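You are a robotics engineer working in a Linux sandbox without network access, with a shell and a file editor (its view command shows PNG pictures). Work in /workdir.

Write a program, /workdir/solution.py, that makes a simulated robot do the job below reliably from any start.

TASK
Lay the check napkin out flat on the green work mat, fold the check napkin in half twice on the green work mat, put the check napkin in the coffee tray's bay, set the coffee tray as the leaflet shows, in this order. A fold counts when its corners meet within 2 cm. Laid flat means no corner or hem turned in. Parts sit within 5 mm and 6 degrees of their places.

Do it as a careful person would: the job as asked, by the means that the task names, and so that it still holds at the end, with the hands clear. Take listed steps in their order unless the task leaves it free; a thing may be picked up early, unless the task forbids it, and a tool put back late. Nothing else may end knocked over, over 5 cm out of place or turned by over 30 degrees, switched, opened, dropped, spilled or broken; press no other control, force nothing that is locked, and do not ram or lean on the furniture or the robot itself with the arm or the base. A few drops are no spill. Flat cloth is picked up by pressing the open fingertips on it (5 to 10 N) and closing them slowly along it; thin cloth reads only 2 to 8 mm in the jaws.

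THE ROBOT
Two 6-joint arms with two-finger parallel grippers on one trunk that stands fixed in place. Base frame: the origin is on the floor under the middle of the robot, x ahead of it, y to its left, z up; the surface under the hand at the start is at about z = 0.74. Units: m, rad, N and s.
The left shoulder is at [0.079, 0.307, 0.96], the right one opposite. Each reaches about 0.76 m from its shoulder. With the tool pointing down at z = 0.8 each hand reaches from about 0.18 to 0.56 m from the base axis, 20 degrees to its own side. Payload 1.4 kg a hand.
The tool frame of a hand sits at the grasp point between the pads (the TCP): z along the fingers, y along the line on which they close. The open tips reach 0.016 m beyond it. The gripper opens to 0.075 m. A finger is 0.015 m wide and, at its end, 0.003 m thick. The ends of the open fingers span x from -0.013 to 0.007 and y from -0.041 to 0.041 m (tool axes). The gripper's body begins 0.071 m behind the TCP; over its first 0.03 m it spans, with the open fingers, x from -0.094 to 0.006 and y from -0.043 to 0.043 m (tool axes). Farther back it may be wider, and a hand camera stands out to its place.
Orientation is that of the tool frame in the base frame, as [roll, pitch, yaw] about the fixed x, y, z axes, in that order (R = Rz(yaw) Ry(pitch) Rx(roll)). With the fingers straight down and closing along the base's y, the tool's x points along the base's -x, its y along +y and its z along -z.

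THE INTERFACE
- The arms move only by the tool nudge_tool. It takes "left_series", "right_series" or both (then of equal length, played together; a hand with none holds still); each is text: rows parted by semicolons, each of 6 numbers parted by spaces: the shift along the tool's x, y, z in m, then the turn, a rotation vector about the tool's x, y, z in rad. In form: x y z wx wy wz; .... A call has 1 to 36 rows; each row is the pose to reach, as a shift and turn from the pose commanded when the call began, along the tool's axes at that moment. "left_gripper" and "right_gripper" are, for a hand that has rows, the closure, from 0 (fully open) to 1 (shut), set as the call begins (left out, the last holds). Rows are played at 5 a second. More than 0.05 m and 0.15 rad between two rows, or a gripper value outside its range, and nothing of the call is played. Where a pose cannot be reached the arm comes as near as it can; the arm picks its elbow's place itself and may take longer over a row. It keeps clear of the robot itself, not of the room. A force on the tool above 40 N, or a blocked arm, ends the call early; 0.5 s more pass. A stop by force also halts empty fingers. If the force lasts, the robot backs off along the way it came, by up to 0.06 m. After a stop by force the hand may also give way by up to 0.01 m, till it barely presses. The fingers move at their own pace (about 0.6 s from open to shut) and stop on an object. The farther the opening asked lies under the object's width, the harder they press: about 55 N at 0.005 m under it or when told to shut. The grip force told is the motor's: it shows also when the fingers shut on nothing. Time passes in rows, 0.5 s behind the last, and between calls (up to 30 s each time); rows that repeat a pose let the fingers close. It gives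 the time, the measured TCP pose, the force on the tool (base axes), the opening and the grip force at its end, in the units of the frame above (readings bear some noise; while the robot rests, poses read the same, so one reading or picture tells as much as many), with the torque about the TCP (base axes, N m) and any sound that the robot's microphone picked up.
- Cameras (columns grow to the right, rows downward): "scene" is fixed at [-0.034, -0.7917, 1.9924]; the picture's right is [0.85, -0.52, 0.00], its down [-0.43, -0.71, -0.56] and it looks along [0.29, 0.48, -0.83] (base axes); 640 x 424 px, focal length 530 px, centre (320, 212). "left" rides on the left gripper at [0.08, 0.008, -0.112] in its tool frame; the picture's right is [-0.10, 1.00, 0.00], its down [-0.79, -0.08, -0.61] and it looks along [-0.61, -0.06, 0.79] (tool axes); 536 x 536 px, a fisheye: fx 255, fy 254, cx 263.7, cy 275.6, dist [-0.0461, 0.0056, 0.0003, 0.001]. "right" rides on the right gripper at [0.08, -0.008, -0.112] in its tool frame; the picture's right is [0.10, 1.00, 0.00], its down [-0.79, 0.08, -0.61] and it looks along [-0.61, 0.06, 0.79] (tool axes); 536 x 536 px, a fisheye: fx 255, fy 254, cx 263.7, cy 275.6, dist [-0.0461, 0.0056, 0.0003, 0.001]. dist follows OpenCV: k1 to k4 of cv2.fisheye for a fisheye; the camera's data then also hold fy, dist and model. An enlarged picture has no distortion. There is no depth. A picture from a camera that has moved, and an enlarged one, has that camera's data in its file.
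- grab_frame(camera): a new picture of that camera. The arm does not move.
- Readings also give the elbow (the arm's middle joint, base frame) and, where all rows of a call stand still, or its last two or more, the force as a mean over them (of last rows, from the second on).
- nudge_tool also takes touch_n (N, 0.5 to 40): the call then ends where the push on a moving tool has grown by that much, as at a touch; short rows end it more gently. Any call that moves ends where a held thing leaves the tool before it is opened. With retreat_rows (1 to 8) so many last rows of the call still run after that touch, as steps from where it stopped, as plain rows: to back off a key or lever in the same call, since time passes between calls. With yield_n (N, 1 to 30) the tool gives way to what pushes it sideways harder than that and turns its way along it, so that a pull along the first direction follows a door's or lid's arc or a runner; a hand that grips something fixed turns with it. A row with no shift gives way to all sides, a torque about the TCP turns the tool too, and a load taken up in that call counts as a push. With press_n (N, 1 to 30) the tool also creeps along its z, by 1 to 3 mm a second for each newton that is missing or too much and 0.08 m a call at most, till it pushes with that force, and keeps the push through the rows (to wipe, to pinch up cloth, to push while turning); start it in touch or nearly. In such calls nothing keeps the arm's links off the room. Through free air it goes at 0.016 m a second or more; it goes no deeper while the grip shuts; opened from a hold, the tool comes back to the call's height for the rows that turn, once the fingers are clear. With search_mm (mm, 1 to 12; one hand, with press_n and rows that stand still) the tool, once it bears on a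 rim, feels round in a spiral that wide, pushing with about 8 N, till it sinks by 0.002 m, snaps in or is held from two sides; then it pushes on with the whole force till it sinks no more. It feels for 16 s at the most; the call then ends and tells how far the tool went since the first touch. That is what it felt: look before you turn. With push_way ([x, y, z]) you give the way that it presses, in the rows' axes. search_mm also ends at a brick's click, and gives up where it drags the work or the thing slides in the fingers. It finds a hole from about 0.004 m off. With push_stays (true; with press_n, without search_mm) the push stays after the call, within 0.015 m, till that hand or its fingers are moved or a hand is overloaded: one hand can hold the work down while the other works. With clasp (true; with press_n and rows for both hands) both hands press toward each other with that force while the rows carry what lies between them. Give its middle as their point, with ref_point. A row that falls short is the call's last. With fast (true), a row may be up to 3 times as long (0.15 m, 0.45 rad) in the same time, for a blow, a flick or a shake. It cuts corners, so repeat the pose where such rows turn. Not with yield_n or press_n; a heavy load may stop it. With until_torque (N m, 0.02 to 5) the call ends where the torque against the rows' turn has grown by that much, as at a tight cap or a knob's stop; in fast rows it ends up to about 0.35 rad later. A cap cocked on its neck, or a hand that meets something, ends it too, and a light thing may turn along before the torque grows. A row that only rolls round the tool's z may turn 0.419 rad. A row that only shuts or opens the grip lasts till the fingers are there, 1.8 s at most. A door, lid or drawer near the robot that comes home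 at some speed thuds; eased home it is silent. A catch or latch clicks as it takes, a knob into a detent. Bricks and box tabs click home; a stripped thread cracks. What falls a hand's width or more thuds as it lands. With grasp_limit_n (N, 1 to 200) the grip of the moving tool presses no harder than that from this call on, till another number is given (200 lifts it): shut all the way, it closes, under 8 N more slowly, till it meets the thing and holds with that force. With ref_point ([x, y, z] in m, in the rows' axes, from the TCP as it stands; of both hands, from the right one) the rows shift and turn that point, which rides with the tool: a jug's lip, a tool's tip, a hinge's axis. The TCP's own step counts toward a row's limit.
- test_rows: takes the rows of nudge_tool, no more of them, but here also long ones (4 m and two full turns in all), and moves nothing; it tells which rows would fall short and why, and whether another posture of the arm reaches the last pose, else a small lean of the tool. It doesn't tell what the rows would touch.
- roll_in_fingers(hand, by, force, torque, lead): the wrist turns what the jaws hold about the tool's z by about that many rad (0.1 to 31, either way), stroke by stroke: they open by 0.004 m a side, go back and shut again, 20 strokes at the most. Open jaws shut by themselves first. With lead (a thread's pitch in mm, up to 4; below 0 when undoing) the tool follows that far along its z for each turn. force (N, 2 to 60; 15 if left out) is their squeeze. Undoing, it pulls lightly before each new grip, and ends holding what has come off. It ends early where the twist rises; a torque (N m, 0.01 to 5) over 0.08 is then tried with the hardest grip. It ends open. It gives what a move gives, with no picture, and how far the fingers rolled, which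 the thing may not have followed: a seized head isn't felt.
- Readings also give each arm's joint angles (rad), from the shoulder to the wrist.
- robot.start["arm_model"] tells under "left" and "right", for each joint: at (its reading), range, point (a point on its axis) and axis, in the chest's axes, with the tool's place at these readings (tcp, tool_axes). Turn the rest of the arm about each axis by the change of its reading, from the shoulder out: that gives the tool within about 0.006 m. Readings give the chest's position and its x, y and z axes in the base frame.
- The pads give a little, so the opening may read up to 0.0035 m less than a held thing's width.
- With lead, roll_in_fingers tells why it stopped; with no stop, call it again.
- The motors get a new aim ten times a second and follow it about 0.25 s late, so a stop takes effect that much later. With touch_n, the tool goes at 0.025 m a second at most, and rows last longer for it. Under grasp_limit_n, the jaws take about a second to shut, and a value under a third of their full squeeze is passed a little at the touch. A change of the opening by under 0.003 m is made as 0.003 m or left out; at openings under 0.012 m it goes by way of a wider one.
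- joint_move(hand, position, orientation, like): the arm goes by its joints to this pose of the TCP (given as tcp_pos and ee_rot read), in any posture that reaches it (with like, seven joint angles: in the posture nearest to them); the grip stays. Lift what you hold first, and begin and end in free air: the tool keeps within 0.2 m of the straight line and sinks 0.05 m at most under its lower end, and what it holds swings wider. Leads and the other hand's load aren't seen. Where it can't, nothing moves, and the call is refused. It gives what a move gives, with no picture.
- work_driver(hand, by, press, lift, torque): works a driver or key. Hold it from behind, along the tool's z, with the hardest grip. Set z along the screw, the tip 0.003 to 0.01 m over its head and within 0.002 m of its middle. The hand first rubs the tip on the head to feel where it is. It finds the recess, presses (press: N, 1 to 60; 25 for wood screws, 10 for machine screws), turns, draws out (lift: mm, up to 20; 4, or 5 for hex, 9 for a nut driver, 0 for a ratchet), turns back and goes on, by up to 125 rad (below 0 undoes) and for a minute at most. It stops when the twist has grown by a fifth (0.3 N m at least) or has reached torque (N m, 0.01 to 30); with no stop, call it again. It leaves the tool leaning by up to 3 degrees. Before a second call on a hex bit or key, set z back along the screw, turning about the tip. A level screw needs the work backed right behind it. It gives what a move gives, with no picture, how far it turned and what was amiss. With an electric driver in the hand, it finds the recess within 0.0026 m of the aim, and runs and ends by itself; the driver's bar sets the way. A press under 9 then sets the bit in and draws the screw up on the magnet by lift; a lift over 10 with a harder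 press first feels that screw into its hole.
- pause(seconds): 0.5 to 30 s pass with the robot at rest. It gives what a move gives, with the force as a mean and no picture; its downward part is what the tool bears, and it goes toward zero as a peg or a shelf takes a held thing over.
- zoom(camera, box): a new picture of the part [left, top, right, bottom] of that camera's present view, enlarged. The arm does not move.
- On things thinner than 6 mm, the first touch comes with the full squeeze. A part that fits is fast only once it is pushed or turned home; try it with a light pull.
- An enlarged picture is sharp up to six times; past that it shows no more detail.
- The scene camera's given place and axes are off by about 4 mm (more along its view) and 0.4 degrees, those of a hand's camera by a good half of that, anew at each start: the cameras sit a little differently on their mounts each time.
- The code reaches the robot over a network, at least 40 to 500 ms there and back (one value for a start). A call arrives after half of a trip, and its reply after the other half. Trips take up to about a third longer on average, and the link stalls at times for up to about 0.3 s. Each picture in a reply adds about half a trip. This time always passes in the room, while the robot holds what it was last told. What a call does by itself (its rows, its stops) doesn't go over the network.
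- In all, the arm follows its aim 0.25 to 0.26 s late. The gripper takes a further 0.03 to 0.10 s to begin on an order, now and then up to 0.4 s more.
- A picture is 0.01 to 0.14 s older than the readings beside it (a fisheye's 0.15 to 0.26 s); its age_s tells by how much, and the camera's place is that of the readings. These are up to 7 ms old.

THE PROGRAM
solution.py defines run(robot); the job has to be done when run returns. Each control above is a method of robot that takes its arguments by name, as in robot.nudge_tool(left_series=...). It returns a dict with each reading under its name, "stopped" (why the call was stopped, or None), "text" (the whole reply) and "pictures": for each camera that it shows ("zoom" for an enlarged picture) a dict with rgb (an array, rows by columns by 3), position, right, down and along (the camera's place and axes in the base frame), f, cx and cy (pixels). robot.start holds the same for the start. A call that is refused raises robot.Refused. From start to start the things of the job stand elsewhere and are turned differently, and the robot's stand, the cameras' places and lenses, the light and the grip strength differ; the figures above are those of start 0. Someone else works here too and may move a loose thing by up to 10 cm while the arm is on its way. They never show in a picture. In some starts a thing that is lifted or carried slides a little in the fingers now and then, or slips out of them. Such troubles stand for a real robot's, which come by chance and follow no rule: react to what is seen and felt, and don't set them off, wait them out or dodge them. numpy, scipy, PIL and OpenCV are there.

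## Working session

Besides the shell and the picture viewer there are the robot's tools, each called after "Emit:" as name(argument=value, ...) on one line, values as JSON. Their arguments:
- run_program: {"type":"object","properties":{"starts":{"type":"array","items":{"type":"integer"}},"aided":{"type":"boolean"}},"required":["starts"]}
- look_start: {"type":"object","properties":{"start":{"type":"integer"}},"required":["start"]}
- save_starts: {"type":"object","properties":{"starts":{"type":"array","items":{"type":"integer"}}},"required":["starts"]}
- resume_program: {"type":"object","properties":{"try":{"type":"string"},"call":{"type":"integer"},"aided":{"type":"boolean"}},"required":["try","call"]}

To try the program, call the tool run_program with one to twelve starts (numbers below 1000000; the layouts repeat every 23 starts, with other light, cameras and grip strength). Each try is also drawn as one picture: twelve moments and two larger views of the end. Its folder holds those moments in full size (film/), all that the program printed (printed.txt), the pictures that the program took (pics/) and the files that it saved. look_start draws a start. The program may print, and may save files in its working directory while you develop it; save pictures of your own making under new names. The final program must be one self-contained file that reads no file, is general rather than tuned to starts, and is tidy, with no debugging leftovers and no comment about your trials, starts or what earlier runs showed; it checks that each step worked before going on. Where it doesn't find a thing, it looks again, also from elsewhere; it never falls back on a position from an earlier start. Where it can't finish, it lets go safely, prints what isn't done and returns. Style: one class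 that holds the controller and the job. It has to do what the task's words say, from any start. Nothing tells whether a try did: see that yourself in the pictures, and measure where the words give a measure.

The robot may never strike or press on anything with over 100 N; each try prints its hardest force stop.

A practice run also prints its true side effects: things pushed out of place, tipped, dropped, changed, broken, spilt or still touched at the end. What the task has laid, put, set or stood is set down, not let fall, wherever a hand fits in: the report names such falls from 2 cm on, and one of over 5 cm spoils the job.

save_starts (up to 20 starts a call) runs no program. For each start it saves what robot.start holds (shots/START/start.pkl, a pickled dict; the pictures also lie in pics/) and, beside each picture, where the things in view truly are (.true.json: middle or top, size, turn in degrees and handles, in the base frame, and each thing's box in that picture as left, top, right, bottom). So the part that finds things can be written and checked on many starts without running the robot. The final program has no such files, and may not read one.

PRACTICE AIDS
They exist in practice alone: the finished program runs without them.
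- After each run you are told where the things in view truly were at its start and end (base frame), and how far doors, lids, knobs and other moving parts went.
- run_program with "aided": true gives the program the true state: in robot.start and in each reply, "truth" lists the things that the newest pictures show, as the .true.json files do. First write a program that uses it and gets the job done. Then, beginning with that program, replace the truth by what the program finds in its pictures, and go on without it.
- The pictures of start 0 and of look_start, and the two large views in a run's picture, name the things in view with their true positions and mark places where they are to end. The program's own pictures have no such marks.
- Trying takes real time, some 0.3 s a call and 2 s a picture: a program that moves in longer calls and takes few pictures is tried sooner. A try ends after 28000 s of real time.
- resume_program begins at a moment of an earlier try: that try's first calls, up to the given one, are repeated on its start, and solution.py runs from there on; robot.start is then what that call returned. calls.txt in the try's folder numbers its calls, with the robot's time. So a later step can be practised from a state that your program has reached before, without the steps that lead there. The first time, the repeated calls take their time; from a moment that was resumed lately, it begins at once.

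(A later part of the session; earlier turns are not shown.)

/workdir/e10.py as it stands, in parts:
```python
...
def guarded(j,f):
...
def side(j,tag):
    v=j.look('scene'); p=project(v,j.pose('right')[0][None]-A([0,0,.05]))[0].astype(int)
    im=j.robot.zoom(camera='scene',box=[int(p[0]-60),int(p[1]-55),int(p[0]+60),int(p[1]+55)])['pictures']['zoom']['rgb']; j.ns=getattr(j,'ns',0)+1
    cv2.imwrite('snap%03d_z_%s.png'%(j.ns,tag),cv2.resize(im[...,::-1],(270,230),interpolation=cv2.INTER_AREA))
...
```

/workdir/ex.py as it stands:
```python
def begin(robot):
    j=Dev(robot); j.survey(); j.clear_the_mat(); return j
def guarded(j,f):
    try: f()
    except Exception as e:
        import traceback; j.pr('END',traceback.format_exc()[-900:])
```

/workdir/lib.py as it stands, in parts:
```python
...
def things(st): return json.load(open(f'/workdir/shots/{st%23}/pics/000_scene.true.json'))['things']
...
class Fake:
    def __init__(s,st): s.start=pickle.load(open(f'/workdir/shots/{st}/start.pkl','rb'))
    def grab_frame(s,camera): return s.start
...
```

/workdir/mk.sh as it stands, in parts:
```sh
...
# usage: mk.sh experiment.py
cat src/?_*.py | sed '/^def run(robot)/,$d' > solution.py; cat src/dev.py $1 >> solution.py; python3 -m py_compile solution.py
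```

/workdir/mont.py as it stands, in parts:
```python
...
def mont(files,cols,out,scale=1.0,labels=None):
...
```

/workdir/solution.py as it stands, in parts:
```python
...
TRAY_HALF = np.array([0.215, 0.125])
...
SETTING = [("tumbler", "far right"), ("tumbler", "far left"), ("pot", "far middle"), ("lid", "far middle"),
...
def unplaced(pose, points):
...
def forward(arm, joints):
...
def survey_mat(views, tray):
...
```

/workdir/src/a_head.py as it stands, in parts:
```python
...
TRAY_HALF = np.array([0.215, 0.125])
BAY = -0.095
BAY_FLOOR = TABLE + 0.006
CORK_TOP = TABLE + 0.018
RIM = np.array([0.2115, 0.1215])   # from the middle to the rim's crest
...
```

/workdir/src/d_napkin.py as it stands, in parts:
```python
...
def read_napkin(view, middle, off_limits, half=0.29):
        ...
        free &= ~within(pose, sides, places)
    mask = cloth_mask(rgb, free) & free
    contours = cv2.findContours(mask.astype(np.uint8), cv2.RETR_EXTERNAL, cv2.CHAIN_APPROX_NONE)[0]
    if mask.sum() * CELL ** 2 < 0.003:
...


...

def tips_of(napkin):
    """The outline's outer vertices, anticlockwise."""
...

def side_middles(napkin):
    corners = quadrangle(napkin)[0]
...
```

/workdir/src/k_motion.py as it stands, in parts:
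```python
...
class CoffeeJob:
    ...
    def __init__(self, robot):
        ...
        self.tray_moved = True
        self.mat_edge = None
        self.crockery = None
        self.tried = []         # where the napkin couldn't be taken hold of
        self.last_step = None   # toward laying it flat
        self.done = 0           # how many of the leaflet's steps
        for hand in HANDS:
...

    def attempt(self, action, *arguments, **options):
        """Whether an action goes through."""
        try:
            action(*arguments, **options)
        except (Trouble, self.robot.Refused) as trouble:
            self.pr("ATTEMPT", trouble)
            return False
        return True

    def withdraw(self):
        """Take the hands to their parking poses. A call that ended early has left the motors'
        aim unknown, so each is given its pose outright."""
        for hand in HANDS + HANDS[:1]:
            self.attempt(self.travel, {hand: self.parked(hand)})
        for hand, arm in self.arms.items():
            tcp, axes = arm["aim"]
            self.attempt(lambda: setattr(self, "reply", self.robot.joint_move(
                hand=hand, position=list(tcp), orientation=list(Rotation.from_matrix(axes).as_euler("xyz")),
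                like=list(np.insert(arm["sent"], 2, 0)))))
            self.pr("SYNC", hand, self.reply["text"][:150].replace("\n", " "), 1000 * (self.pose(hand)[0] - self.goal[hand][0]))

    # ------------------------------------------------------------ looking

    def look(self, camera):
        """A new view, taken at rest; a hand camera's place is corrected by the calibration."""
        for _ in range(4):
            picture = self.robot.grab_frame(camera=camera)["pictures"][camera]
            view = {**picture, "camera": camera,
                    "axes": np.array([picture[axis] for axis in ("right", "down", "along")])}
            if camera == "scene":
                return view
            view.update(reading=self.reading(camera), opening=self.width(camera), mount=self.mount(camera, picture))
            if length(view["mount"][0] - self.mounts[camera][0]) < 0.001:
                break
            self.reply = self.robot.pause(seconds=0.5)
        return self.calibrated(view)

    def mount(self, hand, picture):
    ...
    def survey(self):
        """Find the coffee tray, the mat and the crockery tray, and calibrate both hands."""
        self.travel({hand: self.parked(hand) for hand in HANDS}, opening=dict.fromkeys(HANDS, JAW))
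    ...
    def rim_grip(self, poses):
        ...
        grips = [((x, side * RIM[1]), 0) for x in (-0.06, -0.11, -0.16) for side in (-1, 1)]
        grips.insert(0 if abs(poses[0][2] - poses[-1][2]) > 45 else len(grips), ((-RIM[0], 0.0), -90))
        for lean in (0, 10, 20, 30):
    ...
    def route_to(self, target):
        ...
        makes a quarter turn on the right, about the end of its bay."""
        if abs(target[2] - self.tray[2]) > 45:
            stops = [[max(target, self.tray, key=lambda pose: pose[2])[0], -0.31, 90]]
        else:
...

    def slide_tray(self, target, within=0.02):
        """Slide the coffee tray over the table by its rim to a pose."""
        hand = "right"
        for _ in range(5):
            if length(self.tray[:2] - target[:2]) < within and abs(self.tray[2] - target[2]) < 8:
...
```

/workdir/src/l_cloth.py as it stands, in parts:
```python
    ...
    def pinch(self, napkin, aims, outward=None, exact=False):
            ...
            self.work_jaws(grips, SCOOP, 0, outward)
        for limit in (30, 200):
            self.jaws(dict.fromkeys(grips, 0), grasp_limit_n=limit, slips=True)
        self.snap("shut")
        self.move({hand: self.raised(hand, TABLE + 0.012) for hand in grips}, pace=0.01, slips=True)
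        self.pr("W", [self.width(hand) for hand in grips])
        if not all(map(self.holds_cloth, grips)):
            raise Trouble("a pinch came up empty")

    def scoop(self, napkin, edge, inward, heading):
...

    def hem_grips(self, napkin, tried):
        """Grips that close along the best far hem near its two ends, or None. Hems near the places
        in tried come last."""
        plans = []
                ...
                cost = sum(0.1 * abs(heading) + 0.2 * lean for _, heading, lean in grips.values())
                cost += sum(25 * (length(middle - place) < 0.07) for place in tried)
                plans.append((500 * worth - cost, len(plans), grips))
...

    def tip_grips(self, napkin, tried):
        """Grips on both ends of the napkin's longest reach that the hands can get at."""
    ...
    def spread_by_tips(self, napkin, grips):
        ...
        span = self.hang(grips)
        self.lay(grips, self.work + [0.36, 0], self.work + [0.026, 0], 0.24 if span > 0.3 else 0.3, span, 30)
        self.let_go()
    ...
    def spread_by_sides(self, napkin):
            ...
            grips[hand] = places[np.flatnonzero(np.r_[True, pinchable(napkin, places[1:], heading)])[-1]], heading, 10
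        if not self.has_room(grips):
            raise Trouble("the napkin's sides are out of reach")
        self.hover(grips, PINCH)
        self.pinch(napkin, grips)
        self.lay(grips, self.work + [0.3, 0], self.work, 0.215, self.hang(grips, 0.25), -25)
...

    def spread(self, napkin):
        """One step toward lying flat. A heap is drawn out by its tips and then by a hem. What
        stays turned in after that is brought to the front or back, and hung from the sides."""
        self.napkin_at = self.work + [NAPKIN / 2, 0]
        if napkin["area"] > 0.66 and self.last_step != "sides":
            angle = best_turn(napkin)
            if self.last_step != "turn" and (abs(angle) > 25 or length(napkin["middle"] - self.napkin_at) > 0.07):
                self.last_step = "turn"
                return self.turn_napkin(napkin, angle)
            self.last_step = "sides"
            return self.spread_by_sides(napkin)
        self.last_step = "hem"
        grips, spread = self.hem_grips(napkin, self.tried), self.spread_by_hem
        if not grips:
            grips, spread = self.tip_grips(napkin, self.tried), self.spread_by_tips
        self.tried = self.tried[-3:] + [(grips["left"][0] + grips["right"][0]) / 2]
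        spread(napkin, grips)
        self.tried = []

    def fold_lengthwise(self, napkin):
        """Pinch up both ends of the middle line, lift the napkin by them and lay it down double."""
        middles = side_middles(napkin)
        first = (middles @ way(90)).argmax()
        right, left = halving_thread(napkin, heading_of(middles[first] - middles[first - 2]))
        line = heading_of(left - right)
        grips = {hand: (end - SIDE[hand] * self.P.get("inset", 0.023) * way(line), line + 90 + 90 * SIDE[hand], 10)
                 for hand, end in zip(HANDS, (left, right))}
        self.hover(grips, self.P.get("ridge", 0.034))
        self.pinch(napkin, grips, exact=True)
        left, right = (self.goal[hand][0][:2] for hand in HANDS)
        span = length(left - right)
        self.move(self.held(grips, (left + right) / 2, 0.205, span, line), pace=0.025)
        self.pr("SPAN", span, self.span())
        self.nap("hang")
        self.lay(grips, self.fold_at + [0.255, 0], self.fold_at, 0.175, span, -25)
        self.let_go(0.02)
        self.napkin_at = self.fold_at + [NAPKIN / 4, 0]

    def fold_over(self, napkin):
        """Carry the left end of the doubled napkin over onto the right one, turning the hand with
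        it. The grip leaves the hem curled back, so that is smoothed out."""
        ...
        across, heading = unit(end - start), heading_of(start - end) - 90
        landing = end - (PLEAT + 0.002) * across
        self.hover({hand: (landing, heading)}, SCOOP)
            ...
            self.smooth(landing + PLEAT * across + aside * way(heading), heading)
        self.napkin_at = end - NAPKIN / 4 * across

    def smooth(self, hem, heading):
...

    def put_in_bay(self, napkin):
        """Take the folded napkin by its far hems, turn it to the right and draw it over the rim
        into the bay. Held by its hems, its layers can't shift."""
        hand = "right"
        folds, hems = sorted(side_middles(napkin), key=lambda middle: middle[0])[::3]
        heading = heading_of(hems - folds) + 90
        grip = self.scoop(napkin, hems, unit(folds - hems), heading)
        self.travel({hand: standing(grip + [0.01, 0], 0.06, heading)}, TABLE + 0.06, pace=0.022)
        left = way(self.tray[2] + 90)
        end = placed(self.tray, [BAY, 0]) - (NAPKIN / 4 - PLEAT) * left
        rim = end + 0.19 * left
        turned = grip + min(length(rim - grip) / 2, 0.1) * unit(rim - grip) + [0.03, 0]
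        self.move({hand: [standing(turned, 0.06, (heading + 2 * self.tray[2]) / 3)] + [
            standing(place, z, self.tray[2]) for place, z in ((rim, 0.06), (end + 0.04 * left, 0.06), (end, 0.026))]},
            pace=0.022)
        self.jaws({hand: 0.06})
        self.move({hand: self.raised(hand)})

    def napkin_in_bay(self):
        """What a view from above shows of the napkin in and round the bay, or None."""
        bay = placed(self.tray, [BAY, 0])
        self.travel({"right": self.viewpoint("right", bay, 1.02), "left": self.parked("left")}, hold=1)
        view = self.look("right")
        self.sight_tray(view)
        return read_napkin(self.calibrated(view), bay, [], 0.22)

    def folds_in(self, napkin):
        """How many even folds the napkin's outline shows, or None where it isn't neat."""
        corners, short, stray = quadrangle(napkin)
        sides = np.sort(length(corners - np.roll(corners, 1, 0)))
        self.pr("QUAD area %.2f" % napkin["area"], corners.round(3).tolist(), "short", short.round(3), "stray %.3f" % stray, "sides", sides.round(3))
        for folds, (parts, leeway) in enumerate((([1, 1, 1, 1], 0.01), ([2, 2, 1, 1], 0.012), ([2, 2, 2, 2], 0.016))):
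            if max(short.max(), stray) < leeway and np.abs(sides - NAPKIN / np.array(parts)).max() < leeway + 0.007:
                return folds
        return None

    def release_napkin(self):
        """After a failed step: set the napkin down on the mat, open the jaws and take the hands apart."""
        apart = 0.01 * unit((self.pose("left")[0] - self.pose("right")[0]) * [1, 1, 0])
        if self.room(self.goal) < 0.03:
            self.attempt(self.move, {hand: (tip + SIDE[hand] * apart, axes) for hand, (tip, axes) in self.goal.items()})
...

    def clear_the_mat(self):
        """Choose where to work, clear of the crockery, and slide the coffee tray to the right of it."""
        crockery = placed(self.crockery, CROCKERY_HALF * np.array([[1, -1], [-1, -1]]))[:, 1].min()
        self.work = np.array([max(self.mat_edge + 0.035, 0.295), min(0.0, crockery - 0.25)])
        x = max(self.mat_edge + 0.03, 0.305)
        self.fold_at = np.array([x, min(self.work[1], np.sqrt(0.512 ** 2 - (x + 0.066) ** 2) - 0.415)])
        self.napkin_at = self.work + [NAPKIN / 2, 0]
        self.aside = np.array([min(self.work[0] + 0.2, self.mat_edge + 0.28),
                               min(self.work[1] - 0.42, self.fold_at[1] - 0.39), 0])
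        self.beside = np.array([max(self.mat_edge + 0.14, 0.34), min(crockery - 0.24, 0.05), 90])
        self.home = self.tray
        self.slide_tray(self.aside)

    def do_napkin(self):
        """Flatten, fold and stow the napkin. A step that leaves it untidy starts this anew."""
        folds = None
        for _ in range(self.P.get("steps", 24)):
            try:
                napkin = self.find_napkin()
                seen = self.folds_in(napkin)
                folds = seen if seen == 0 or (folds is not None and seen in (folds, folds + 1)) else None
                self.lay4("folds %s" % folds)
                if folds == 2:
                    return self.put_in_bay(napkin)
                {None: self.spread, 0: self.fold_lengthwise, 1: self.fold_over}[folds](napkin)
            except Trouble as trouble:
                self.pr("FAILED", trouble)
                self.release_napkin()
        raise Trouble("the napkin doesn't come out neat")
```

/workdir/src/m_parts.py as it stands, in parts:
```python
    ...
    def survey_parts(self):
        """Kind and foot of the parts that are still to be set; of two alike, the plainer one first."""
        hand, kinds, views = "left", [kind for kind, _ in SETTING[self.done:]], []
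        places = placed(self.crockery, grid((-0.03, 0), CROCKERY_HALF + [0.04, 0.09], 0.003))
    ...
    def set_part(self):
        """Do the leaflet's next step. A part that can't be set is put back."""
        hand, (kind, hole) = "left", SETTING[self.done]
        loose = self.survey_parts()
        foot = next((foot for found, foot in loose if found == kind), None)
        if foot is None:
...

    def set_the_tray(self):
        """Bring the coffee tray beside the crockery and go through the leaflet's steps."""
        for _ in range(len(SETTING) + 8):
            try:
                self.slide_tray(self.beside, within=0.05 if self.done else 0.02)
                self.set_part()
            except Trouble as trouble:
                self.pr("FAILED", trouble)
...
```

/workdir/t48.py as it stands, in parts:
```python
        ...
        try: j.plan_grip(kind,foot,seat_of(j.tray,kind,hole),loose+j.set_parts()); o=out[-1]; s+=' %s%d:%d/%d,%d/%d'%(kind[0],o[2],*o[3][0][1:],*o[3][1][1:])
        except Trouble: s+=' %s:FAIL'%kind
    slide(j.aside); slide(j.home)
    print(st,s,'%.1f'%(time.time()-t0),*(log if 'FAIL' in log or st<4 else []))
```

View /workdir/v/a.png

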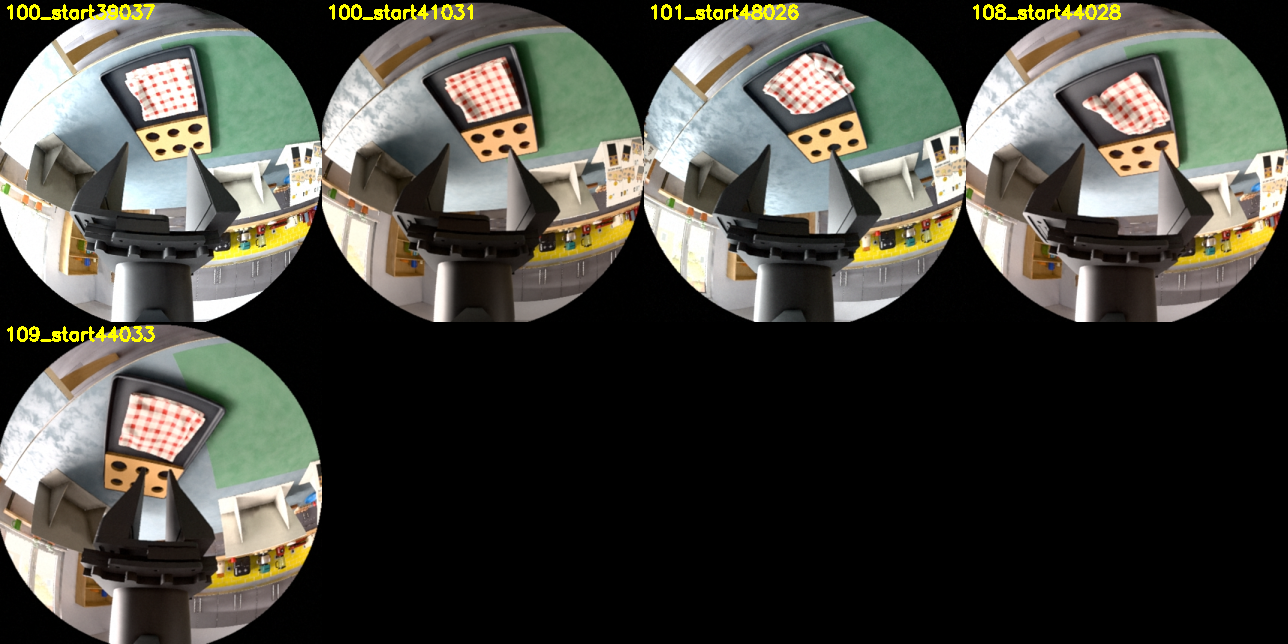

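```bash
cd /workdir && python3 - <<'E'
import re
p='src/l_cloth.py'; s=open(p).read()

# ---- flatten policy
a=s.index('    def spread(self, napkin):'); b=s.index('    def fold_lengthwise')
s=s[:a]+'''    def spread(self, napkin):
        """One step toward lying flat. A heap is drawn out by its tips and then by its best hem. What
        stays turned in after that is brought to the front or back, and hung from the sides."""
        last, area = self.last_step, napkin["area"]
        self.napkin_at = self.work + [NAPKIN / 2, 0]
        if area > self.widest + 0.01:
            self.widest, self.in_vain = area, 0
        if last != "sides" and self.in_vain < 3 and area > 0.55:
            angle = best_turn(napkin) if area > 0.85 else turn_to_hem(napkin, again=last == "hem")
            astray = area > 0.85 and length(napkin["middle"] - self.napkin_at) > 0.07
            if last != "turn" and (abs(angle) > 25 or astray):
                self.last_step = "turn"
                return self.turn_napkin(napkin, angle)
            if area > 0.85:
                self.last_step = "sides"
                return self.spread_by_sides(napkin)
        grips = (self.in_vain < 3 or last == "sides") and self.hem_grips(napkin)
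        self.last_step = "hem" if grips else "tips"
        grips = grips or self.tip_grips(napkin)
        self.tried = self.tried[-3:] + [(grips["left"][0] + grips["right"][0]) / 2]
        if self.last_step == "hem":
            self.spread_by_hem(napkin, grips)
            self.in_vain += 1
        else:
            self.spread_by_tips(grips, napkin)
            self.widest = self.in_vain = 0
        self.tried = []

    def square_up(self, napkin):
        """Draw the flat napkin out under two fingertips, from its near left to its far right corner.
        If that diagonal is the shorter one, the second fold would part the corners."""
        corners = quadrangle(napkin)[0]
        first = (corners @ way(135)).argmax()
        outward, pull = unit(corners[first] - corners[first - 2]), 0.021 + 0.6 * skew_of(napkin)
        grips = {}
        for hand, corner in zip(HANDS, corners[[first, first - 2]]):
            place = corner - SIDE[hand] * 0.045 * outward
            bearing = heading_of(place - self.shoulder(hand))
            stance = self.stance(hand, place + SIDE[hand] * pull * outward, [(bearing + turn, abs(turn)) for turn in (0, 45)])
            if not stance:
                raise Trouble("the napkin's corner is out of reach")
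            grips[hand] = place, *stance
        self.travel({hand: standing(place, 0.04, *stance) for hand, (place, *stance) in grips.items()},
                    opening=dict.fromkeys(HANDS, 0))
        self.come_down(grips)
        self.press_on_cloth(grips, {hand: SIDE[hand] * pull * outward for hand in HANDS})
        self.move({hand: self.raised(hand) for hand in HANDS})

'''+s[b:]
s=s.replace('self.spread_by_tips(grips, napkin)','self.spread_by_tips(napkin, grips)')
s=s.replace('def hem_grips(self, napkin, tried):','def hem_grips(self, napkin):').replace('def tip_grips(self, napkin, tried):','def tip_grips(self, napkin):').replace('for place in tried','for place in self.tried')
s=s.replace('''        """Grips that close along the best far hem near its two ends, or None. Hems near the places
        in tried come last."""''','''        """Grips that close along the best far hem near its two ends, or None."""''')
s=s.replace('self.work + [0.36, 0], self.work + [0.026, 0]','self.work + [0.34, 0], self.work + [0.026, 0]')
s=s.replace('self.P.get("inset", 0.023)','0.015').replace('self.P.get("ridge", 0.034)','0.034')
s=s.replace('''        self.hover(grips, 0.034)
''','''        if not self.has_room(grips):
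            raise Trouble("the napkin's sides are out of reach")
        self.hover(grips, 0.034)
''')
s=s.replace('landing = end - (PLEAT + 0.002) * across','landing = end - (PLEAT + 0.002) * across + 0.002 * way(heading)')
s=s.replace('''        self.napkin_at = end - NAPKIN / 4 * across
''','''        self.napkin_at, self.closed_corner = end - NAPKIN / 4 * across, heading + 135
''')

# ---- carry
a=s.index('    def put_in_bay(self, napkin):'); b=s.index('    def release_napkin')
s=s[:a]+'''    def put_in_bay(self, napkin):
        """Squeeze the corner in which both folds meet, swing it round and draw the napkin over the
        coffee tray's corner into the bay. Drawn so, and low, its layers keep their places."""
        hand, inset, hitch, z = "right", 0.02, 0.135, 0.034
        corners = quadrangle(napkin)[0]
        first = (corners @ way(self.closed_corner)).argmax()
        heading = heading_of(corners[first - 2] - corners[first])
        grips = {hand: (corners[first] + inset * way(heading), heading, 0)}
        self.hover(grips, 0.05)
        self.pinch(napkin, grips)
        self.carry_note("gripped")
        pivot = self.goal[hand][0][:2] + hitch * way(heading)
        back, bay = self.tray[2] + 135, placed(self.tray, [BAY, 0])
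        end = bay - (NAPKIN / 8 ** 0.5 - inset) * way(back)

        def towing(place, z, heading):
            return standing(place, z, min(heading, heading_of(place - self.shoulder(hand)) + 103))

        swing = [(share, heading + share * (back - heading)) for share in np.linspace(1 / 6, 1, 6)]
        path = [towing(pivot - (hitch + 0.02 * share) * way(turned), 0.012 + share * (z - 0.012), turned)
                for share, turned in swing]
        path += [towing(place, z, back) for place in (bay + 0.12 * way(back), bay + 0.03 * way(back), end + 0.02 * way(back))]
        self.stowed = True
        try:
            self.move({hand: path + [towing(end, 0.016, back)]}, pace=0.019)
        finally:
            self.closed_corner = heading_of(self.goal[hand][1][:, 0])
        self.carry_note("down")
        self.snap("down")
        self.jaws({hand: PINCH})
        self.move({hand: self.raised(hand, TABLE + 0.06)})
        crease = end + 0.008 * way(back)
        self.move({hand: standing(crease, 0.06, back - 90)}, opening={hand: 0.022})
        self.move({hand: standing(crease, 0.008, back - 90)}, pace=0.012, push={hand: -7 * UP}, slips=True)
        self.snap("pressed")
        self.move({hand: self.raised(hand)})

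    def napkin_in_bay(self):
        """What a view from above shows of the napkin within the bay's rim, or None."""
        self.travel({"right": self.viewpoint("right", placed(self.tray, [BAY, 0]), 1.0), "left": self.parked("left")},
                    opening={"right": JAW}, hold=1)
        view = self.look("right")
        if not self.sight_tray(view):
            self.find_tray("right")
            return self.napkin_in_bay()
        return read_bay(self.calibrated(view), self.tray)

    def fetch_back(self, napkin):
        """Take the napkin out of the bay by its topmost layer and lay it on the work place."""
        hand, place = "right", napkin["places"].reshape(-1, 2)[napkin["depth"].argmax()]
        stance = self.stance(hand, place, [(weave_heading(napkin) - turn, 0) for turn in (0, 90)])
        if not stance:
            raise Trouble("the napkin is out of reach")
        self.hover({hand: (place, *stance)}, PINCH)
        self.move({hand: standing(place, 0.03, *stance)})
        self.move({hand: standing(place, 0.008, *stance)}, pace=0.012, push={hand: -7 * UP}, slips=True)
        self.shut_on_cloth([hand])
        self.napkin_at = self.work + [NAPKIN / 2, 0]
        self.move({hand: [standing(place, 0.3, *stance)] + [
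            standing(self.napkin_at + [ahead, 0], z, 0, 10) for ahead, z in ((0.06, 0.3), (0.04, 0.2), (-0.09, 0.025))]},
            pace=0.03)
        self.let_go()

'''+s[b:]
s=s.replace('''        for limit in (30, 200):
            self.jaws(dict.fromkeys(grips, 0), grasp_limit_n=limit, slips=True)
        self.snap("shut")
        self.move({hand: self.raised(hand, TABLE + 0.012) for hand in grips}, pace=0.01, slips=True)
        self.pr("W", [self.width(hand) for hand in grips])
        if not all(map(self.holds_cloth, grips)):
            raise Trouble("a pinch came up empty")
''','''        self.shut_on_cloth(grips)

    def shut_on_cloth(self, hands):
        """Shut the pressed jaws, gently at first, and ease them off the mat."""
        for limit in (30, 200):
            self.jaws(dict.fromkeys(hands, 0), grasp_limit_n=limit, slips=True)
        self.snap("shut")
        self.move({hand: self.raised(hand, self.goal[hand][0][2] + 0.01) for hand in hands}, pace=0.01, slips=True)
        self.pr("W", [self.width(hand) for hand in hands])
        if not all(map(self.holds_cloth, hands)):
            raise Trouble("a pinch came up empty")
''')
a=s.index('    def clear_the_mat(self):')
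s=s[:a]+'''    def clear_the_mat(self):
        """Choose where to work, clear of the crockery, and slide the coffee tray to the right of that,
        with a corner of its bay toward the mat."""
        crockery = placed(self.crockery, CROCKERY_HALF * np.array([[1, -1], [-1, -1]]))[:, 1].min()
        self.work = np.array([max(self.mat_edge + 0.035, 0.295), min(0.0, crockery - 0.25)])
        x = max(self.mat_edge + 0.03, 0.305)
        self.fold_at = np.array([x, min(self.work[1], np.sqrt(0.512 ** 2 - (x + 0.066) ** 2) - 0.415)])
        self.napkin_at = self.work + [NAPKIN / 2, 0]
        edge = min(self.work[1] - 0.29, self.fold_at[1] - 0.265)
        bay = np.array([min(self.mat_edge + 0.19, 0.42), edge - 0.173])
        self.stations = {"home": self.tray, "aside": np.r_[bay - BAY * way(-50), -50],
                         "square": np.array([min(self.work[0] + 0.2, self.mat_edge + 0.28), edge - 0.13, 0]),
                         "beside": np.array([max(self.mat_edge + 0.14, 0.34), min(crockery - 0.24, 0.05), 90])}
        self.slide_tray("aside")

    def napkin_step(self, slack):
        """Look at the napkin and take the step that it needs next. Tells whether it lies folded in
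        the bay. A step that leaves it untidy starts the work anew."""
        if self.stowed:
            napkin = self.napkin_in_bay()
            self.bay_note(napkin)
            if napkin and napkin["cut"].sum() < 8 and folds_in(napkin, slack + 0.006) == 2:
                return True
            if napkin:
                self.folds = None
                self.fetch_back(napkin)
            self.stowed = False
        napkin = self.find_napkin()
        seen = folds_in(napkin, slack)
        self.quad_note(napkin)
        self.folds = seen if seen == 0 or (self.folds is not None and seen in (self.folds, self.folds + 1)) else None
        self.lay4("folds %s" % self.folds)
        if self.folds is None:
            self.spread(napkin)
        elif self.folds == 0 and skew_of(napkin) > 0.003 and self.pulls < 3:
            self.pulls += 1
            self.square_up(napkin)
        else:
            self.pulls, self.widest, self.last_step = 0, 0, None
            (self.fold_lengthwise, self.fold_over, self.put_in_bay)[self.folds](napkin)
        return False

    def do_napkin(self):
        """Flatten, fold and stow the napkin. The longer that takes, the nearer to the allowed
        2 cm a fold may come."""
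        failures = 0
        for step in range(self.P.get("steps", 36)):
            try:
                if self.napkin_step(slack=min(0.0002 * step, 0.004)):
                    return
                failures = 0
            except Trouble as trouble:
                self.pr("FAILED", trouble)
                self.release_napkin()
                failures += 1
                if failures > 2:
                    self.folds = None
        raise Trouble("the napkin doesn't come out neat")
'''
a=s.index('    def folds_in(self, napkin):') if '    def folds_in(self, napkin):' in s else None
print(a)
open(p,'w').write(s)

p='src/d_napkin.py'; s=open(p).read()
s=s.replace('''    mask = cloth_mask(rgb, free) & free
    contours =''','''    return described(places, rgb, free, cloth_mask(rgb, free) & free)


def read_bay(view, tray):
    """What a view shows of the napkin within the rim of the dark bay, or None."""
    middle = placed(tray, [BAY, 0])
    places = grid(middle, 0.19, CELL)
    rgb = from_above(view, places, BAY_FLOOR + 0.004)
    free = within(np.r_[middle, tray[2]], BAY_HALF, places) & unhidden(view, at_height(places, BAY_FLOOR))
    cork = np.percentile(rgb[within(np.r_[placed(tray, [0.04, 0]), tray[2]], (0.015, 0.1), places), 0], 70)
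    mask = grown(grown(free & (rgb[..., 0] > 0.5 * cork), -0.002), 0.002)
    return described(places, rgb, free, binary_fill_holes(grown(grown(mask, 0.004), -0.004)))


def described(places, rgb, free, mask):
    """The maps and measures of the cloth in a mask, or None where there is hardly any."""
    contours =''')
s=s.replace('''def tips_of(napkin):''','''def turn_to_hem(napkin, again):
    """The turn that brings the best hem to the far side. Again tells that the one there was just used."""
    options = [(0, 0)]
    for worth, ((start, _), (end, _)) in hems_of(napkin):
        angle = wrap(90 - heading_of(end - start))
        if abs(angle) < 135 and length(end - start) > 0.205:
            there = abs(angle) < 50
            options.append((500 * worth - 0.12 * abs(angle) - (25 * again if there else 8), 0 if there else angle))
    return max(options)[1]


def tips_of(napkin):''')
s=s.replace('''def side_middles(napkin):''','''def folds_in(napkin, slack):
    """How many even folds the napkin's outline shows, or None where it isn't neat. Layers that lie
    askew blunt the corners and make the outline too large."""
    corners, short, stray = quadrangle(napkin)
    sides = np.sort(length(corners - np.roll(corners, 1, 0)))
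    if max(short.max(), stray) < 0.0105 and np.abs(sides - NAPKIN - 0.004).max() < 0.014 and napkin["area"] > 0.99:
        return 0
    for folds, parts in ((1, [2, 2, 1, 1]), (2, [2, 2, 2, 2])):
        excess = sides - (NAPKIN + 0.003) / np.array(parts)
        if short.max() + max(excess.max(), 0) < 0.0175 + slack and max(stray, -excess.min()) < 0.015 + slack:
            return folds
    return None


def skew_of(napkin):
    """How much longer the diagonal from the near right corner is than the other one."""
    corners = quadrangle(napkin)[0]
    first = (corners @ way(135)).argmax()
    return length(corners[first - 1] - corners[first - 3]) - length(corners[first] - corners[first - 2])


def side_middles(napkin):''')
open(p,'w').write(s)

p='src/a_head.py'; s=open(p).read()
s=s.replace('BAY = -0.095\n','BAY = -0.095\nBAY_HALF = np.array([0.11, 0.118])\n')
open(p,'w').write(s)

p='src/k_motion.py'; s=open(p).read()
s=s.replace('''        self.mat_edge = None
        self.crockery = None
        self.tried = []         # where the napkin couldn't be taken hold of
        self.last_step = None   # toward laying it flat
''','''        self.stations = {}      # the poses that it is slid to
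        self.mat_edge = None
        self.crockery = None
        self.work = None        # the middle of the napkin's near hem, when it lies flat
        self.fold_at = None     # and of its first fold
        self.napkin_at = None
        self.tried = []         # where the napkin couldn't be taken hold of
        self.last_step = None   # toward laying it flat
        self.widest = 0         # the largest share of it that has lain open
        self.in_vain = 0        # how often it was laid by a hem since
        self.pulls = 0          # how often it was drawn out to be square
        self.folds = None       # none till it has lain flat
        self.closed_corner = 0  # the heading of the corner in which its folds meet
        self.stowed = False     # whether it has been drawn toward the bay
''')
s=s.replace('''grips.insert(0 if abs(poses[0][2] - poses[-1][2]) > 45 else''','''grips.insert(0 if np.ptp([pose[2] for pose in poses]) > 45 < max(pose[2] for pose in poses) else''')
s=s.replace('''        if abs(target[2] - self.tray[2]) > 45:
''','''        if abs(target[2] - self.tray[2]) > 45 < max(target[2], self.tray[2]):
''')
s=s.replace('''    def slide_tray(self, target, within=0.02):
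        """Slide the coffee tray over the table by its rim to a pose."""
        hand = "right"
''','''    def slide_tray(self, station, within=0.02):
        """Slide the coffee tray over the table by its rim to one of its stations."""
        hand, target = "right", self.stations[station]
''')
open(p,'w').write(s)
p='src/m_parts.py'; s=open(p).read()
s=s.replace('self.slide_tray(self.beside,','self.slide_tray("beside",')
s=s.replace('''        """Bring the coffee tray beside the crockery and go through the leaflet's steps."""
''','''        """Bring the coffee tray beside the crockery and go through the leaflet's steps."""
        self.slide_tray("square", within=0.03)
''')
open(p,'w').write(s)
E
cat t62.py | head -60; cat t68.py | head -60; grep -l "diag\|skew" e*.py | head
```

```text
None
# dry run of cloth primitives on a kinematic stand-in
import sys,pickle
src=open('solution.py').read(); exec(src)
from lib import loadview
class R:
    Refused=KeyError
    def __init__(s): s.start=pickle.load(open('shots/0/start.pkl','rb'))
def dry(path):
    j=resumed(R(),path); j.logf=sys.stdout; j.P={}
    j.play=lambda series,opening=None,**o: [j.arms[h].update(sent=q[-1]) for h,q in series.items()] and print('play',{h:len(q) for h,q in series.items()},{h:j.goal[h][0].round(3).tolist() for h in series},'room %.3f'%j.room(j.goal))
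    j.pose=lambda h:j.goal[h]; j.refined=lambda h,n,p:p; j.holds_cloth=lambda h:True; j.settle=lambda *a,**k:0; j.width=lambda h:0.002
    j.span=lambda:min(0.3,length(j.goal['left'][0]-j.goal['right'][0]))
    return j
if __name__=='__main__':
    j=dry('runs/097_start32/state_v15.pkl'); v=loadview('runs/097_start32/view015.pkl'); n=j.read_napkin(v,j.napkin_at)
    j.turn_napkin(n,-90); print(); j.spread_by_ridge(n)
from t62 import *
j=dry('runs/101_start48/state_v24.pkl'); j.play=lambda series,opening=None,**o:[j.arms[h].update(sent=q[-1]) for h,q in series.items()]
v=loadview('runs/101_start48/view024.pkl'); j.truth=v['truth']; n=j.read_napkin(v,j.napkin_at)
j.P=dict(iron=['press','plough']); carry2(j,n)
```

```bash
cd /workdir && python3 - <<'E'
p='src/l_cloth.py'; s=open(p).read()
s=s.replace('''            self.find_tray("right")
            return self.napkin_in_bay()
''','''            self.find_tray("right")
''')
s=s.replace('if napkin and napkin["cut"].sum() < 8 and folds_in','if napkin and folds_in')
open(p,'w').write(s)
p='src/m_parts.py'; s=open(p).read()
a=s.index('    def set_the_tray(self):')
s=s[:a]+'''    def set_the_tray(self):
        """Bring the coffee tray beside the crockery and go through the leaflet's steps."""
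        self.persist(self.slide_tray, "square", within=0.03)
        while self.done < len(SETTING):
            self.persist(self.set_part, tries=5)
            self.save("p%d" % self.done)
'''
s=s.replace('''        hand, (kind, hole) = "left", SETTING[self.done]
''','''        hand, (kind, hole) = "left", SETTING[self.done]
        self.slide_tray("beside", within=0.05 if self.done else 0.02)
''')
s=s.replace('''        except Trouble as trouble:
            self.pr("FAILED", trouble)
            if offset''','''        except Trouble:
            if offset''')
s=s.replace('''        hand, kinds, views = "left", [kind for kind, _ in SETTING[self.done:]], []''','''        hand, kinds, views, found = "left", [kind for kind, _ in SETTING[self.done:]], [], []''')
open(p,'w').write(s)
p='src/k_motion.py'; s=open(p).read()
a=s.index('    def attempt(self'); b=s.index('    # ------------------------------------------------------------ looking')
s=s[:a]+'''    def attempt(self, action, *arguments, **options):
        """Whether an action goes through."""
        try:
            action(*arguments, **options)
        except (Trouble, self.robot.Refused) as trouble:
            self.pr("FAILED", trouble)
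            return False
        return True

    def persist(self, action, *arguments, tries=3, **options):
        """Repeat an action till it goes through; after each failure, open the jaws and withdraw."""
        for _ in range(tries - 1):
            if self.attempt(action, *arguments, **options):
                return
            self.let_loose()
            self.withdraw()
        action(*arguments, **options)

    def let_loose(self):
        """Open the jaws a little, so that they hold nothing and push nothing aside."""
        self.attempt(self.jaws, {hand: self.width(hand) + 0.01 for hand in HANDS})

    def restate_aim(self, hand):
        """A call that ended early has left the motors' aim unknown, so give it outright."""
        arm = self.arms[hand]
        tcp, axes = arm["aim"]
        self.reply = self.robot.joint_move(hand=hand, position=list(tcp), like=list(np.insert(arm["sent"], 2, 0)),
                                           orientation=list(Rotation.from_matrix(axes).as_euler("xyz")))

    def withdraw(self):
        """Take the hands to their parking poses."""
        for hand in HANDS + HANDS[:1]:
            self.attempt(self.travel, {hand: self.parked(hand)})
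        for hand in HANDS:
            self.attempt(self.restate_aim, hand)

'''+s[b:]
open(p,'w').write(s)
open('src/z_run.py','w').write('''
    # ------------------------------------------------------------ the job

    def return_tray(self):
        if self.tray[2] > 50:
            self.persist(self.slide_tray, "square", within=0.03)
        self.persist(self.slide_tray, "home")

    def do_job(self):
        """Go through the steps. After one that fails, only tidy up."""
        steps = [("find the trays", lambda: self.persist(self.survey)),
                 ("clear the mat", lambda: self.persist(self.clear_the_mat)),
                 ("fold the napkin and put it in the bay", self.do_napkin),
                 ("set the coffee tray", self.set_the_tray)]
        while steps and self.attempt(steps[0][1]):
            del steps[0]
        undone = [name for name, _ in steps]
        if undone:
            self.let_loose()
            self.withdraw()
        if self.stations and not self.attempt(self.return_tray):
            undone.append("slide the coffee tray back")
            self.let_loose()
        self.withdraw()
        print("Not done: " + "; ".join(undone) if undone else "The job is done.")


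def run(robot):
    CoffeeJob(robot).do_job()
''')
p='src/l_cloth.py'; s=open(p).read()
s=s.replace('''self.stations = {"home": self.tray, "aside"''','''self.stations = {"home": self.stations.get("home", self.tray), "aside"''')
open(p,'w').write(s)
open('src/dev.py','a').write('''
def quad_note(j,n):
    corners,short,stray=quadrangle(n); sides=np.sort(length(corners-np.roll(corners,1,0)))
    j.pr("QUAD area %.3f"%n["area"],"short",(1000*short).round().astype(int).tolist(),"stray %.0f"%(1000*stray),"sides",(1000*sides).round().astype(int).tolist(),'skew %.0f'%(1000*skew_of(n)),'last',j.last_step,j.in_vain)
Dev.quad_note=quad_note
def bay_note(j,n):
    j.lay4('bay'); j.save('bay%d'%j.nv)
    if n:
        quad_note(j,n); j.pr('L bay at',(1000*(unplaced(j.tray,n['middle'])-[BAY,0])).round(),folds_in(n,0.006))
        rgb=n['rgb'].copy(); rgb[grown(n['mask'],.002)&~n['mask']]=(0,0,255)
        cv2.imwrite('top%03d.png'%j.nv,cv2.resize(np.ascontiguousarray(rgb[::-1,::-1,::-1]).astype(np.uint8),None,fx=2,fy=2))
Dev.bay_note=bay_note
Dev.carry_note=lambda j,tag:j.lay4(tag)
''')
E
cat > e_all.py <<'E'
def run(robot):
    j=Dev(robot); j.P={'steps':15,'snap':[]}
    guarded(j,j.do_job); j.lay4('end')
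E
cat ex.py e_all.py > e10.py; ./mk.sh e10.py
cat > t74.py <<'E'
# dry run over all layouts: routes, carry, square_up
import sys,pickle
exec(open('solution.py').read())
from lib import loadview,things,thing,mont
class R:
    Refused=KeyError
    def __init__(s,st): s.start=pickle.load(open(f'shots/{st}/start.pkl','rb'))
ims=[]
def fake_napkin(c,half):
    places=grid(c,.29,CELL); mask=within(np.r_[c,0],half,places); rgb=np.random.rand(*mask.shape,3).astype(np.float32)*200
    return described(places,rgb,np.ones_like(mask),mask)
for st in range(23):
    j=Dev(R(st)); j.pr=lambda *a:None; T=things(st)
    P=lambda n:A([*thing(T,n)['centre'][:2],wrap(thing(T,n)['yaw']+90)])
    j.trays=[P('coffee tray')]; j.crockery=P('crockery tray'); m=[x for x in T if 'mat' in x['name']]
    j.crockery[2]=(j.crockery[2]+90)%180-90
    sc=j.robot.start['pictures']['scene']; v={**sc,'camera':'scene','axes':A([sc[a] for a in('right','down','along')])}
    j.mat_edge=survey_mat([v],j.tray)[0]
    leans=[]
    def play(series,opening=None,**o):
        for h,q in series.items():
            j.arms[h].update(sent=q[-1]); leans.append(np.degrees(np.arccos(-forward(j.arms[h],A(q))[1][:,2,2])).max() if h=='right' else 0)
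    j.play=play; j.pose=lambda h:j.goal[h]; j.refined=lambda h,n,p:p; j.holds_cloth=lambda h:True; j.settle=lambda *a,**k:0
    poses=[]; out=[]
    def slide(name,within=0):
        t=j.stations[name]; r=j.route_to(t); g=j.rim_grip([j.tray]+r); poses.extend(r); j.trays.append(t); out.append('%s %s %d'%(name[:2],g[0].round(2).tolist(),np.degrees(np.arccos(-g[1][2,2]))))
    j.slide_tray=slide; j.pinch=lambda n,g,*a,**k:j.move({h:standing(p,.012,*s) for h,(p,*s) in g.items()})
    try:
        j.clear_the_mat(); leans.clear(); j.square_up(fake_napkin(j.work+[.164,0],(.165,.165))); out.append('sq %d'%max(leans)); leans.clear(); j.closed_corner=135
        j.put_in_bay(fake_napkin(j.fold_at+[.082,-.082],(.083,.083))); out.append('carry %d'%max(leans))
        j.shut_on_cloth=lambda h:0; j.fetch_back(fake_napkin(placed(j.tray,[BAY,0]),(.083,.083)))
        for n in('square','beside','square','home'): slide(n)
    except Trouble as e: out.append('TROUBLE %s'%e)
    print(st,'%.3f'%j.mat_edge,j.stations['home'].round(2),*out)
    pl=grid((.55,-.35),(.45,.65),.004); im=np.ascontiguousarray(from_above(v,pl,TABLE)[::-1,::-1,::-1]).astype(np.uint8)
    for p in poses[::2]+[j.stations['aside']]:
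        c=placed(p,TRAY_HALF*A([[1,1],[1,-1],[-1,-1],[-1,1]])); cv2.polylines(im,[np.rint((pl[-1,-1]-c)[:,::-1]/.004).astype(np.int32)],True,(0,0,255) if p is j.stations['aside'] else (0,255,255),1)
    ims.append(im)
mont(ims,5,'v/a.png',.95,[str(i) for i in range(23)])
E
python3 t74.py
```

```text
0 0.268 [ 0.57 -0.35 15.  ] as [-0.16, -0.12] 0 sq 30 carry 30 sq [-0.11, -0.12] 0 be [-0.21, 0.0] 0 sq [-0.21, 0.0] 0 ho [-0.06, 0.12] 0
1 0.273 [  0.52  -0.32 -11.  ] as [-0.06, -0.12] 0 sq 35 carry 35 sq [-0.11, -0.12] 0 be [-0.21, 0.0] 0 sq [-0.21, 0.0] 0 ho [-0.06, 0.12] 0
2 0.258 [ 0.54 -0.33  5.  ] as [-0.11, -0.12] 0 sq 25 carry 25 sq [-0.11, -0.12] 0 be [-0.21, 0.0] 0 sq [-0.21, 0.0] 0 ho [-0.06, 0.12] 0
3 0.217 [ 0.44 -0.15 -4.  ] as [-0.06, -0.12] 0 sq 30 carry 30 sq [-0.06, -0.12] 0 be [-0.21, 0.0] 0 sq [-0.21, 0.0] 0 ho [-0.06, -0.12] 0
4 0.273 [ 0.56 -0.21 -2.  ] as [-0.06, -0.12] 0 sq 35 carry 35 sq [-0.11, -0.12] 0 be [-0.21, 0.0] 0 sq [-0.21, 0.0] 0 ho [-0.11, -0.12] 0
5 0.222 [ 0.52 -0.12 10.  ] as [-0.06, -0.12] 0 sq 30 carry 30 sq [-0.06, -0.12] 0 be [-0.21, 0.0] 0 sq [-0.21, 0.0] 0 ho [-0.06, -0.12] 0
6 0.253 [  0.57  -0.4  -14.  ] as [-0.11, -0.12] 0 sq 25 carry 25 sq [-0.16, -0.12] 0 be [-0.21, 0.0] 0 sq [-0.21, 0.0] 0 ho [-0.11, 0.12] 0
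7 0.203 [ 0.56 -0.05  2.  ] as [-0.06, -0.12] 0 sq 30 carry 30 sq [-0.06, -0.12] 0 be [-0.21, 0.0] 0 sq [-0.21, 0.0] 0 ho [-0.06, -0.12] 0
8 0.268 [ 0.62 -0.19  4.  ] as [-0.11, -0.12] 0 sq 30 carry 30 sq [-0.11, -0.12] 0 be [-0.21, 0.0] 0 sq [-0.21, 0.0] 0 ho [-0.11, -0.12] 0
9 0.268 [  0.54  -0.2  -16.  ] as [-0.06, -0.12] 0 sq 30 carry 30 sq [-0.11, -0.12] 0 be [-0.21, 0.0] 0 sq [-0.21, 0.0] 0 ho [-0.11, -0.12] 0
10 0.322 [ 0.55 -0.27  6.  ] as [-0.11, -0.12] 0 sq 45 carry 45 sq [-0.16, 0.12] 0 be [-0.21, 0.0] 0 sq [-0.21, 0.0] 0 ho [-0.06, 0.12] 0
11 0.273 [ 0.54 -0.22  4.  ] as [-0.06, -0.12] 0 sq 35 carry 35 sq [-0.11, -0.12] 0 be [-0.21, 0.0] 0 sq [-0.21, 0.0] 0 ho [-0.06, 0.12] 0
12 0.182 [ 0.42 -0.2   1.  ] as [-0.06, -0.12] 0 sq 30 carry 30 sq [-0.06, -0.12] 0 be [-0.21, 0.0] 0 sq [-0.21, 0.0] 0 ho [-0.06, -0.12] 0
13 0.302 [ 0.6  -0.18 15.  ] as [-0.11, -0.12] 0 sq 40 carry 40 sq [-0.11, 0.12] 0 be [-0.21, 0.0] 0 sq [-0.21, 0.0] 0 ho [-0.11, 0.12] 0
14 0.307 [ 0.61 -0.25  3.  ] as [-0.11, -0.12] 0 sq 40 carry 40 sq [-0.11, 0.12] 0 be [-0.21, 0.0] 0 sq [-0.21, 0.0] 0 ho [-0.11, 0.12] 0
15 0.268 [ 0.63 -0.16 -1.  ] as [-0.11, -0.12] 0 sq 30 carry 30 sq [-0.11, -0.12] 0 be [-0.21, 0.0] 0 sq [-0.21, 0.0] 0 ho [-0.11, -0.12] 0
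16 0.268 [ 0.55 -0.14 -1.  ] as [-0.06, -0.12] 0 sq 30 carry 30 sq [-0.11, -0.12] 0 be [-0.21, 0.0] 0 sq [-0.21, 0.0] 0 ho [-0.11, -0.12] 0
17 0.263 [ 0.61 -0.21  1.  ] as [-0.11, -0.12] 0 sq 25 carry 25 sq [-0.11, -0.12] 0 be [-0.21, 0.0] 0 sq [-0.21, 0.0] 0 ho [-0.11, -0.12] 0
18 0.312 [ 0.57 -0.32  0.  ] as [-0.11, -0.12] 0 sq 40 carry 40 sq [-0.16, -0.12] 0 be [-0.21, 0.0] 0 sq [-0.21, 0.0] 0 ho [-0.11, 0.12] 0
19 0.278 [ 0.54 -0.31  3.  ] as [-0.06, -0.12] 0 sq 35 carry 35 sq [-0.11, -0.12] 0 be [-0.21, 0.0] 0 sq [-0.21, 0.0] 0 ho [-0.06, 0.12] 0
20 0.258 [ 0.54 -0.32  2.  ] as [-0.06, -0.12] 0 sq 30 carry 30 sq [-0.11, -0.12] 0 be [-0.21, 0.0] 0 sq [-0.21, 0.0] 0 ho [-0.06, 0.12] 0
21 0.273 [ 0.51 -0.1  -1.  ] as [-0.06, -0.12] 0 sq 35 carry 35 sq [-0.11, -0.12] 0 be [-0.21, 0.0] 0 sq [-0.21, 0.0] 0 ho [-0.11, -0.12] 0
22 0.268 [  0.53  -0.28 -11.  ] as [-0.06, -0.12] 0 sq 30 carry 30 sq [-0.11, -0.12] 0 be [-0.21, 0.0] 0 sq [-0.21, 0.0] 0 ho [-0.06, 0.12] 0
```

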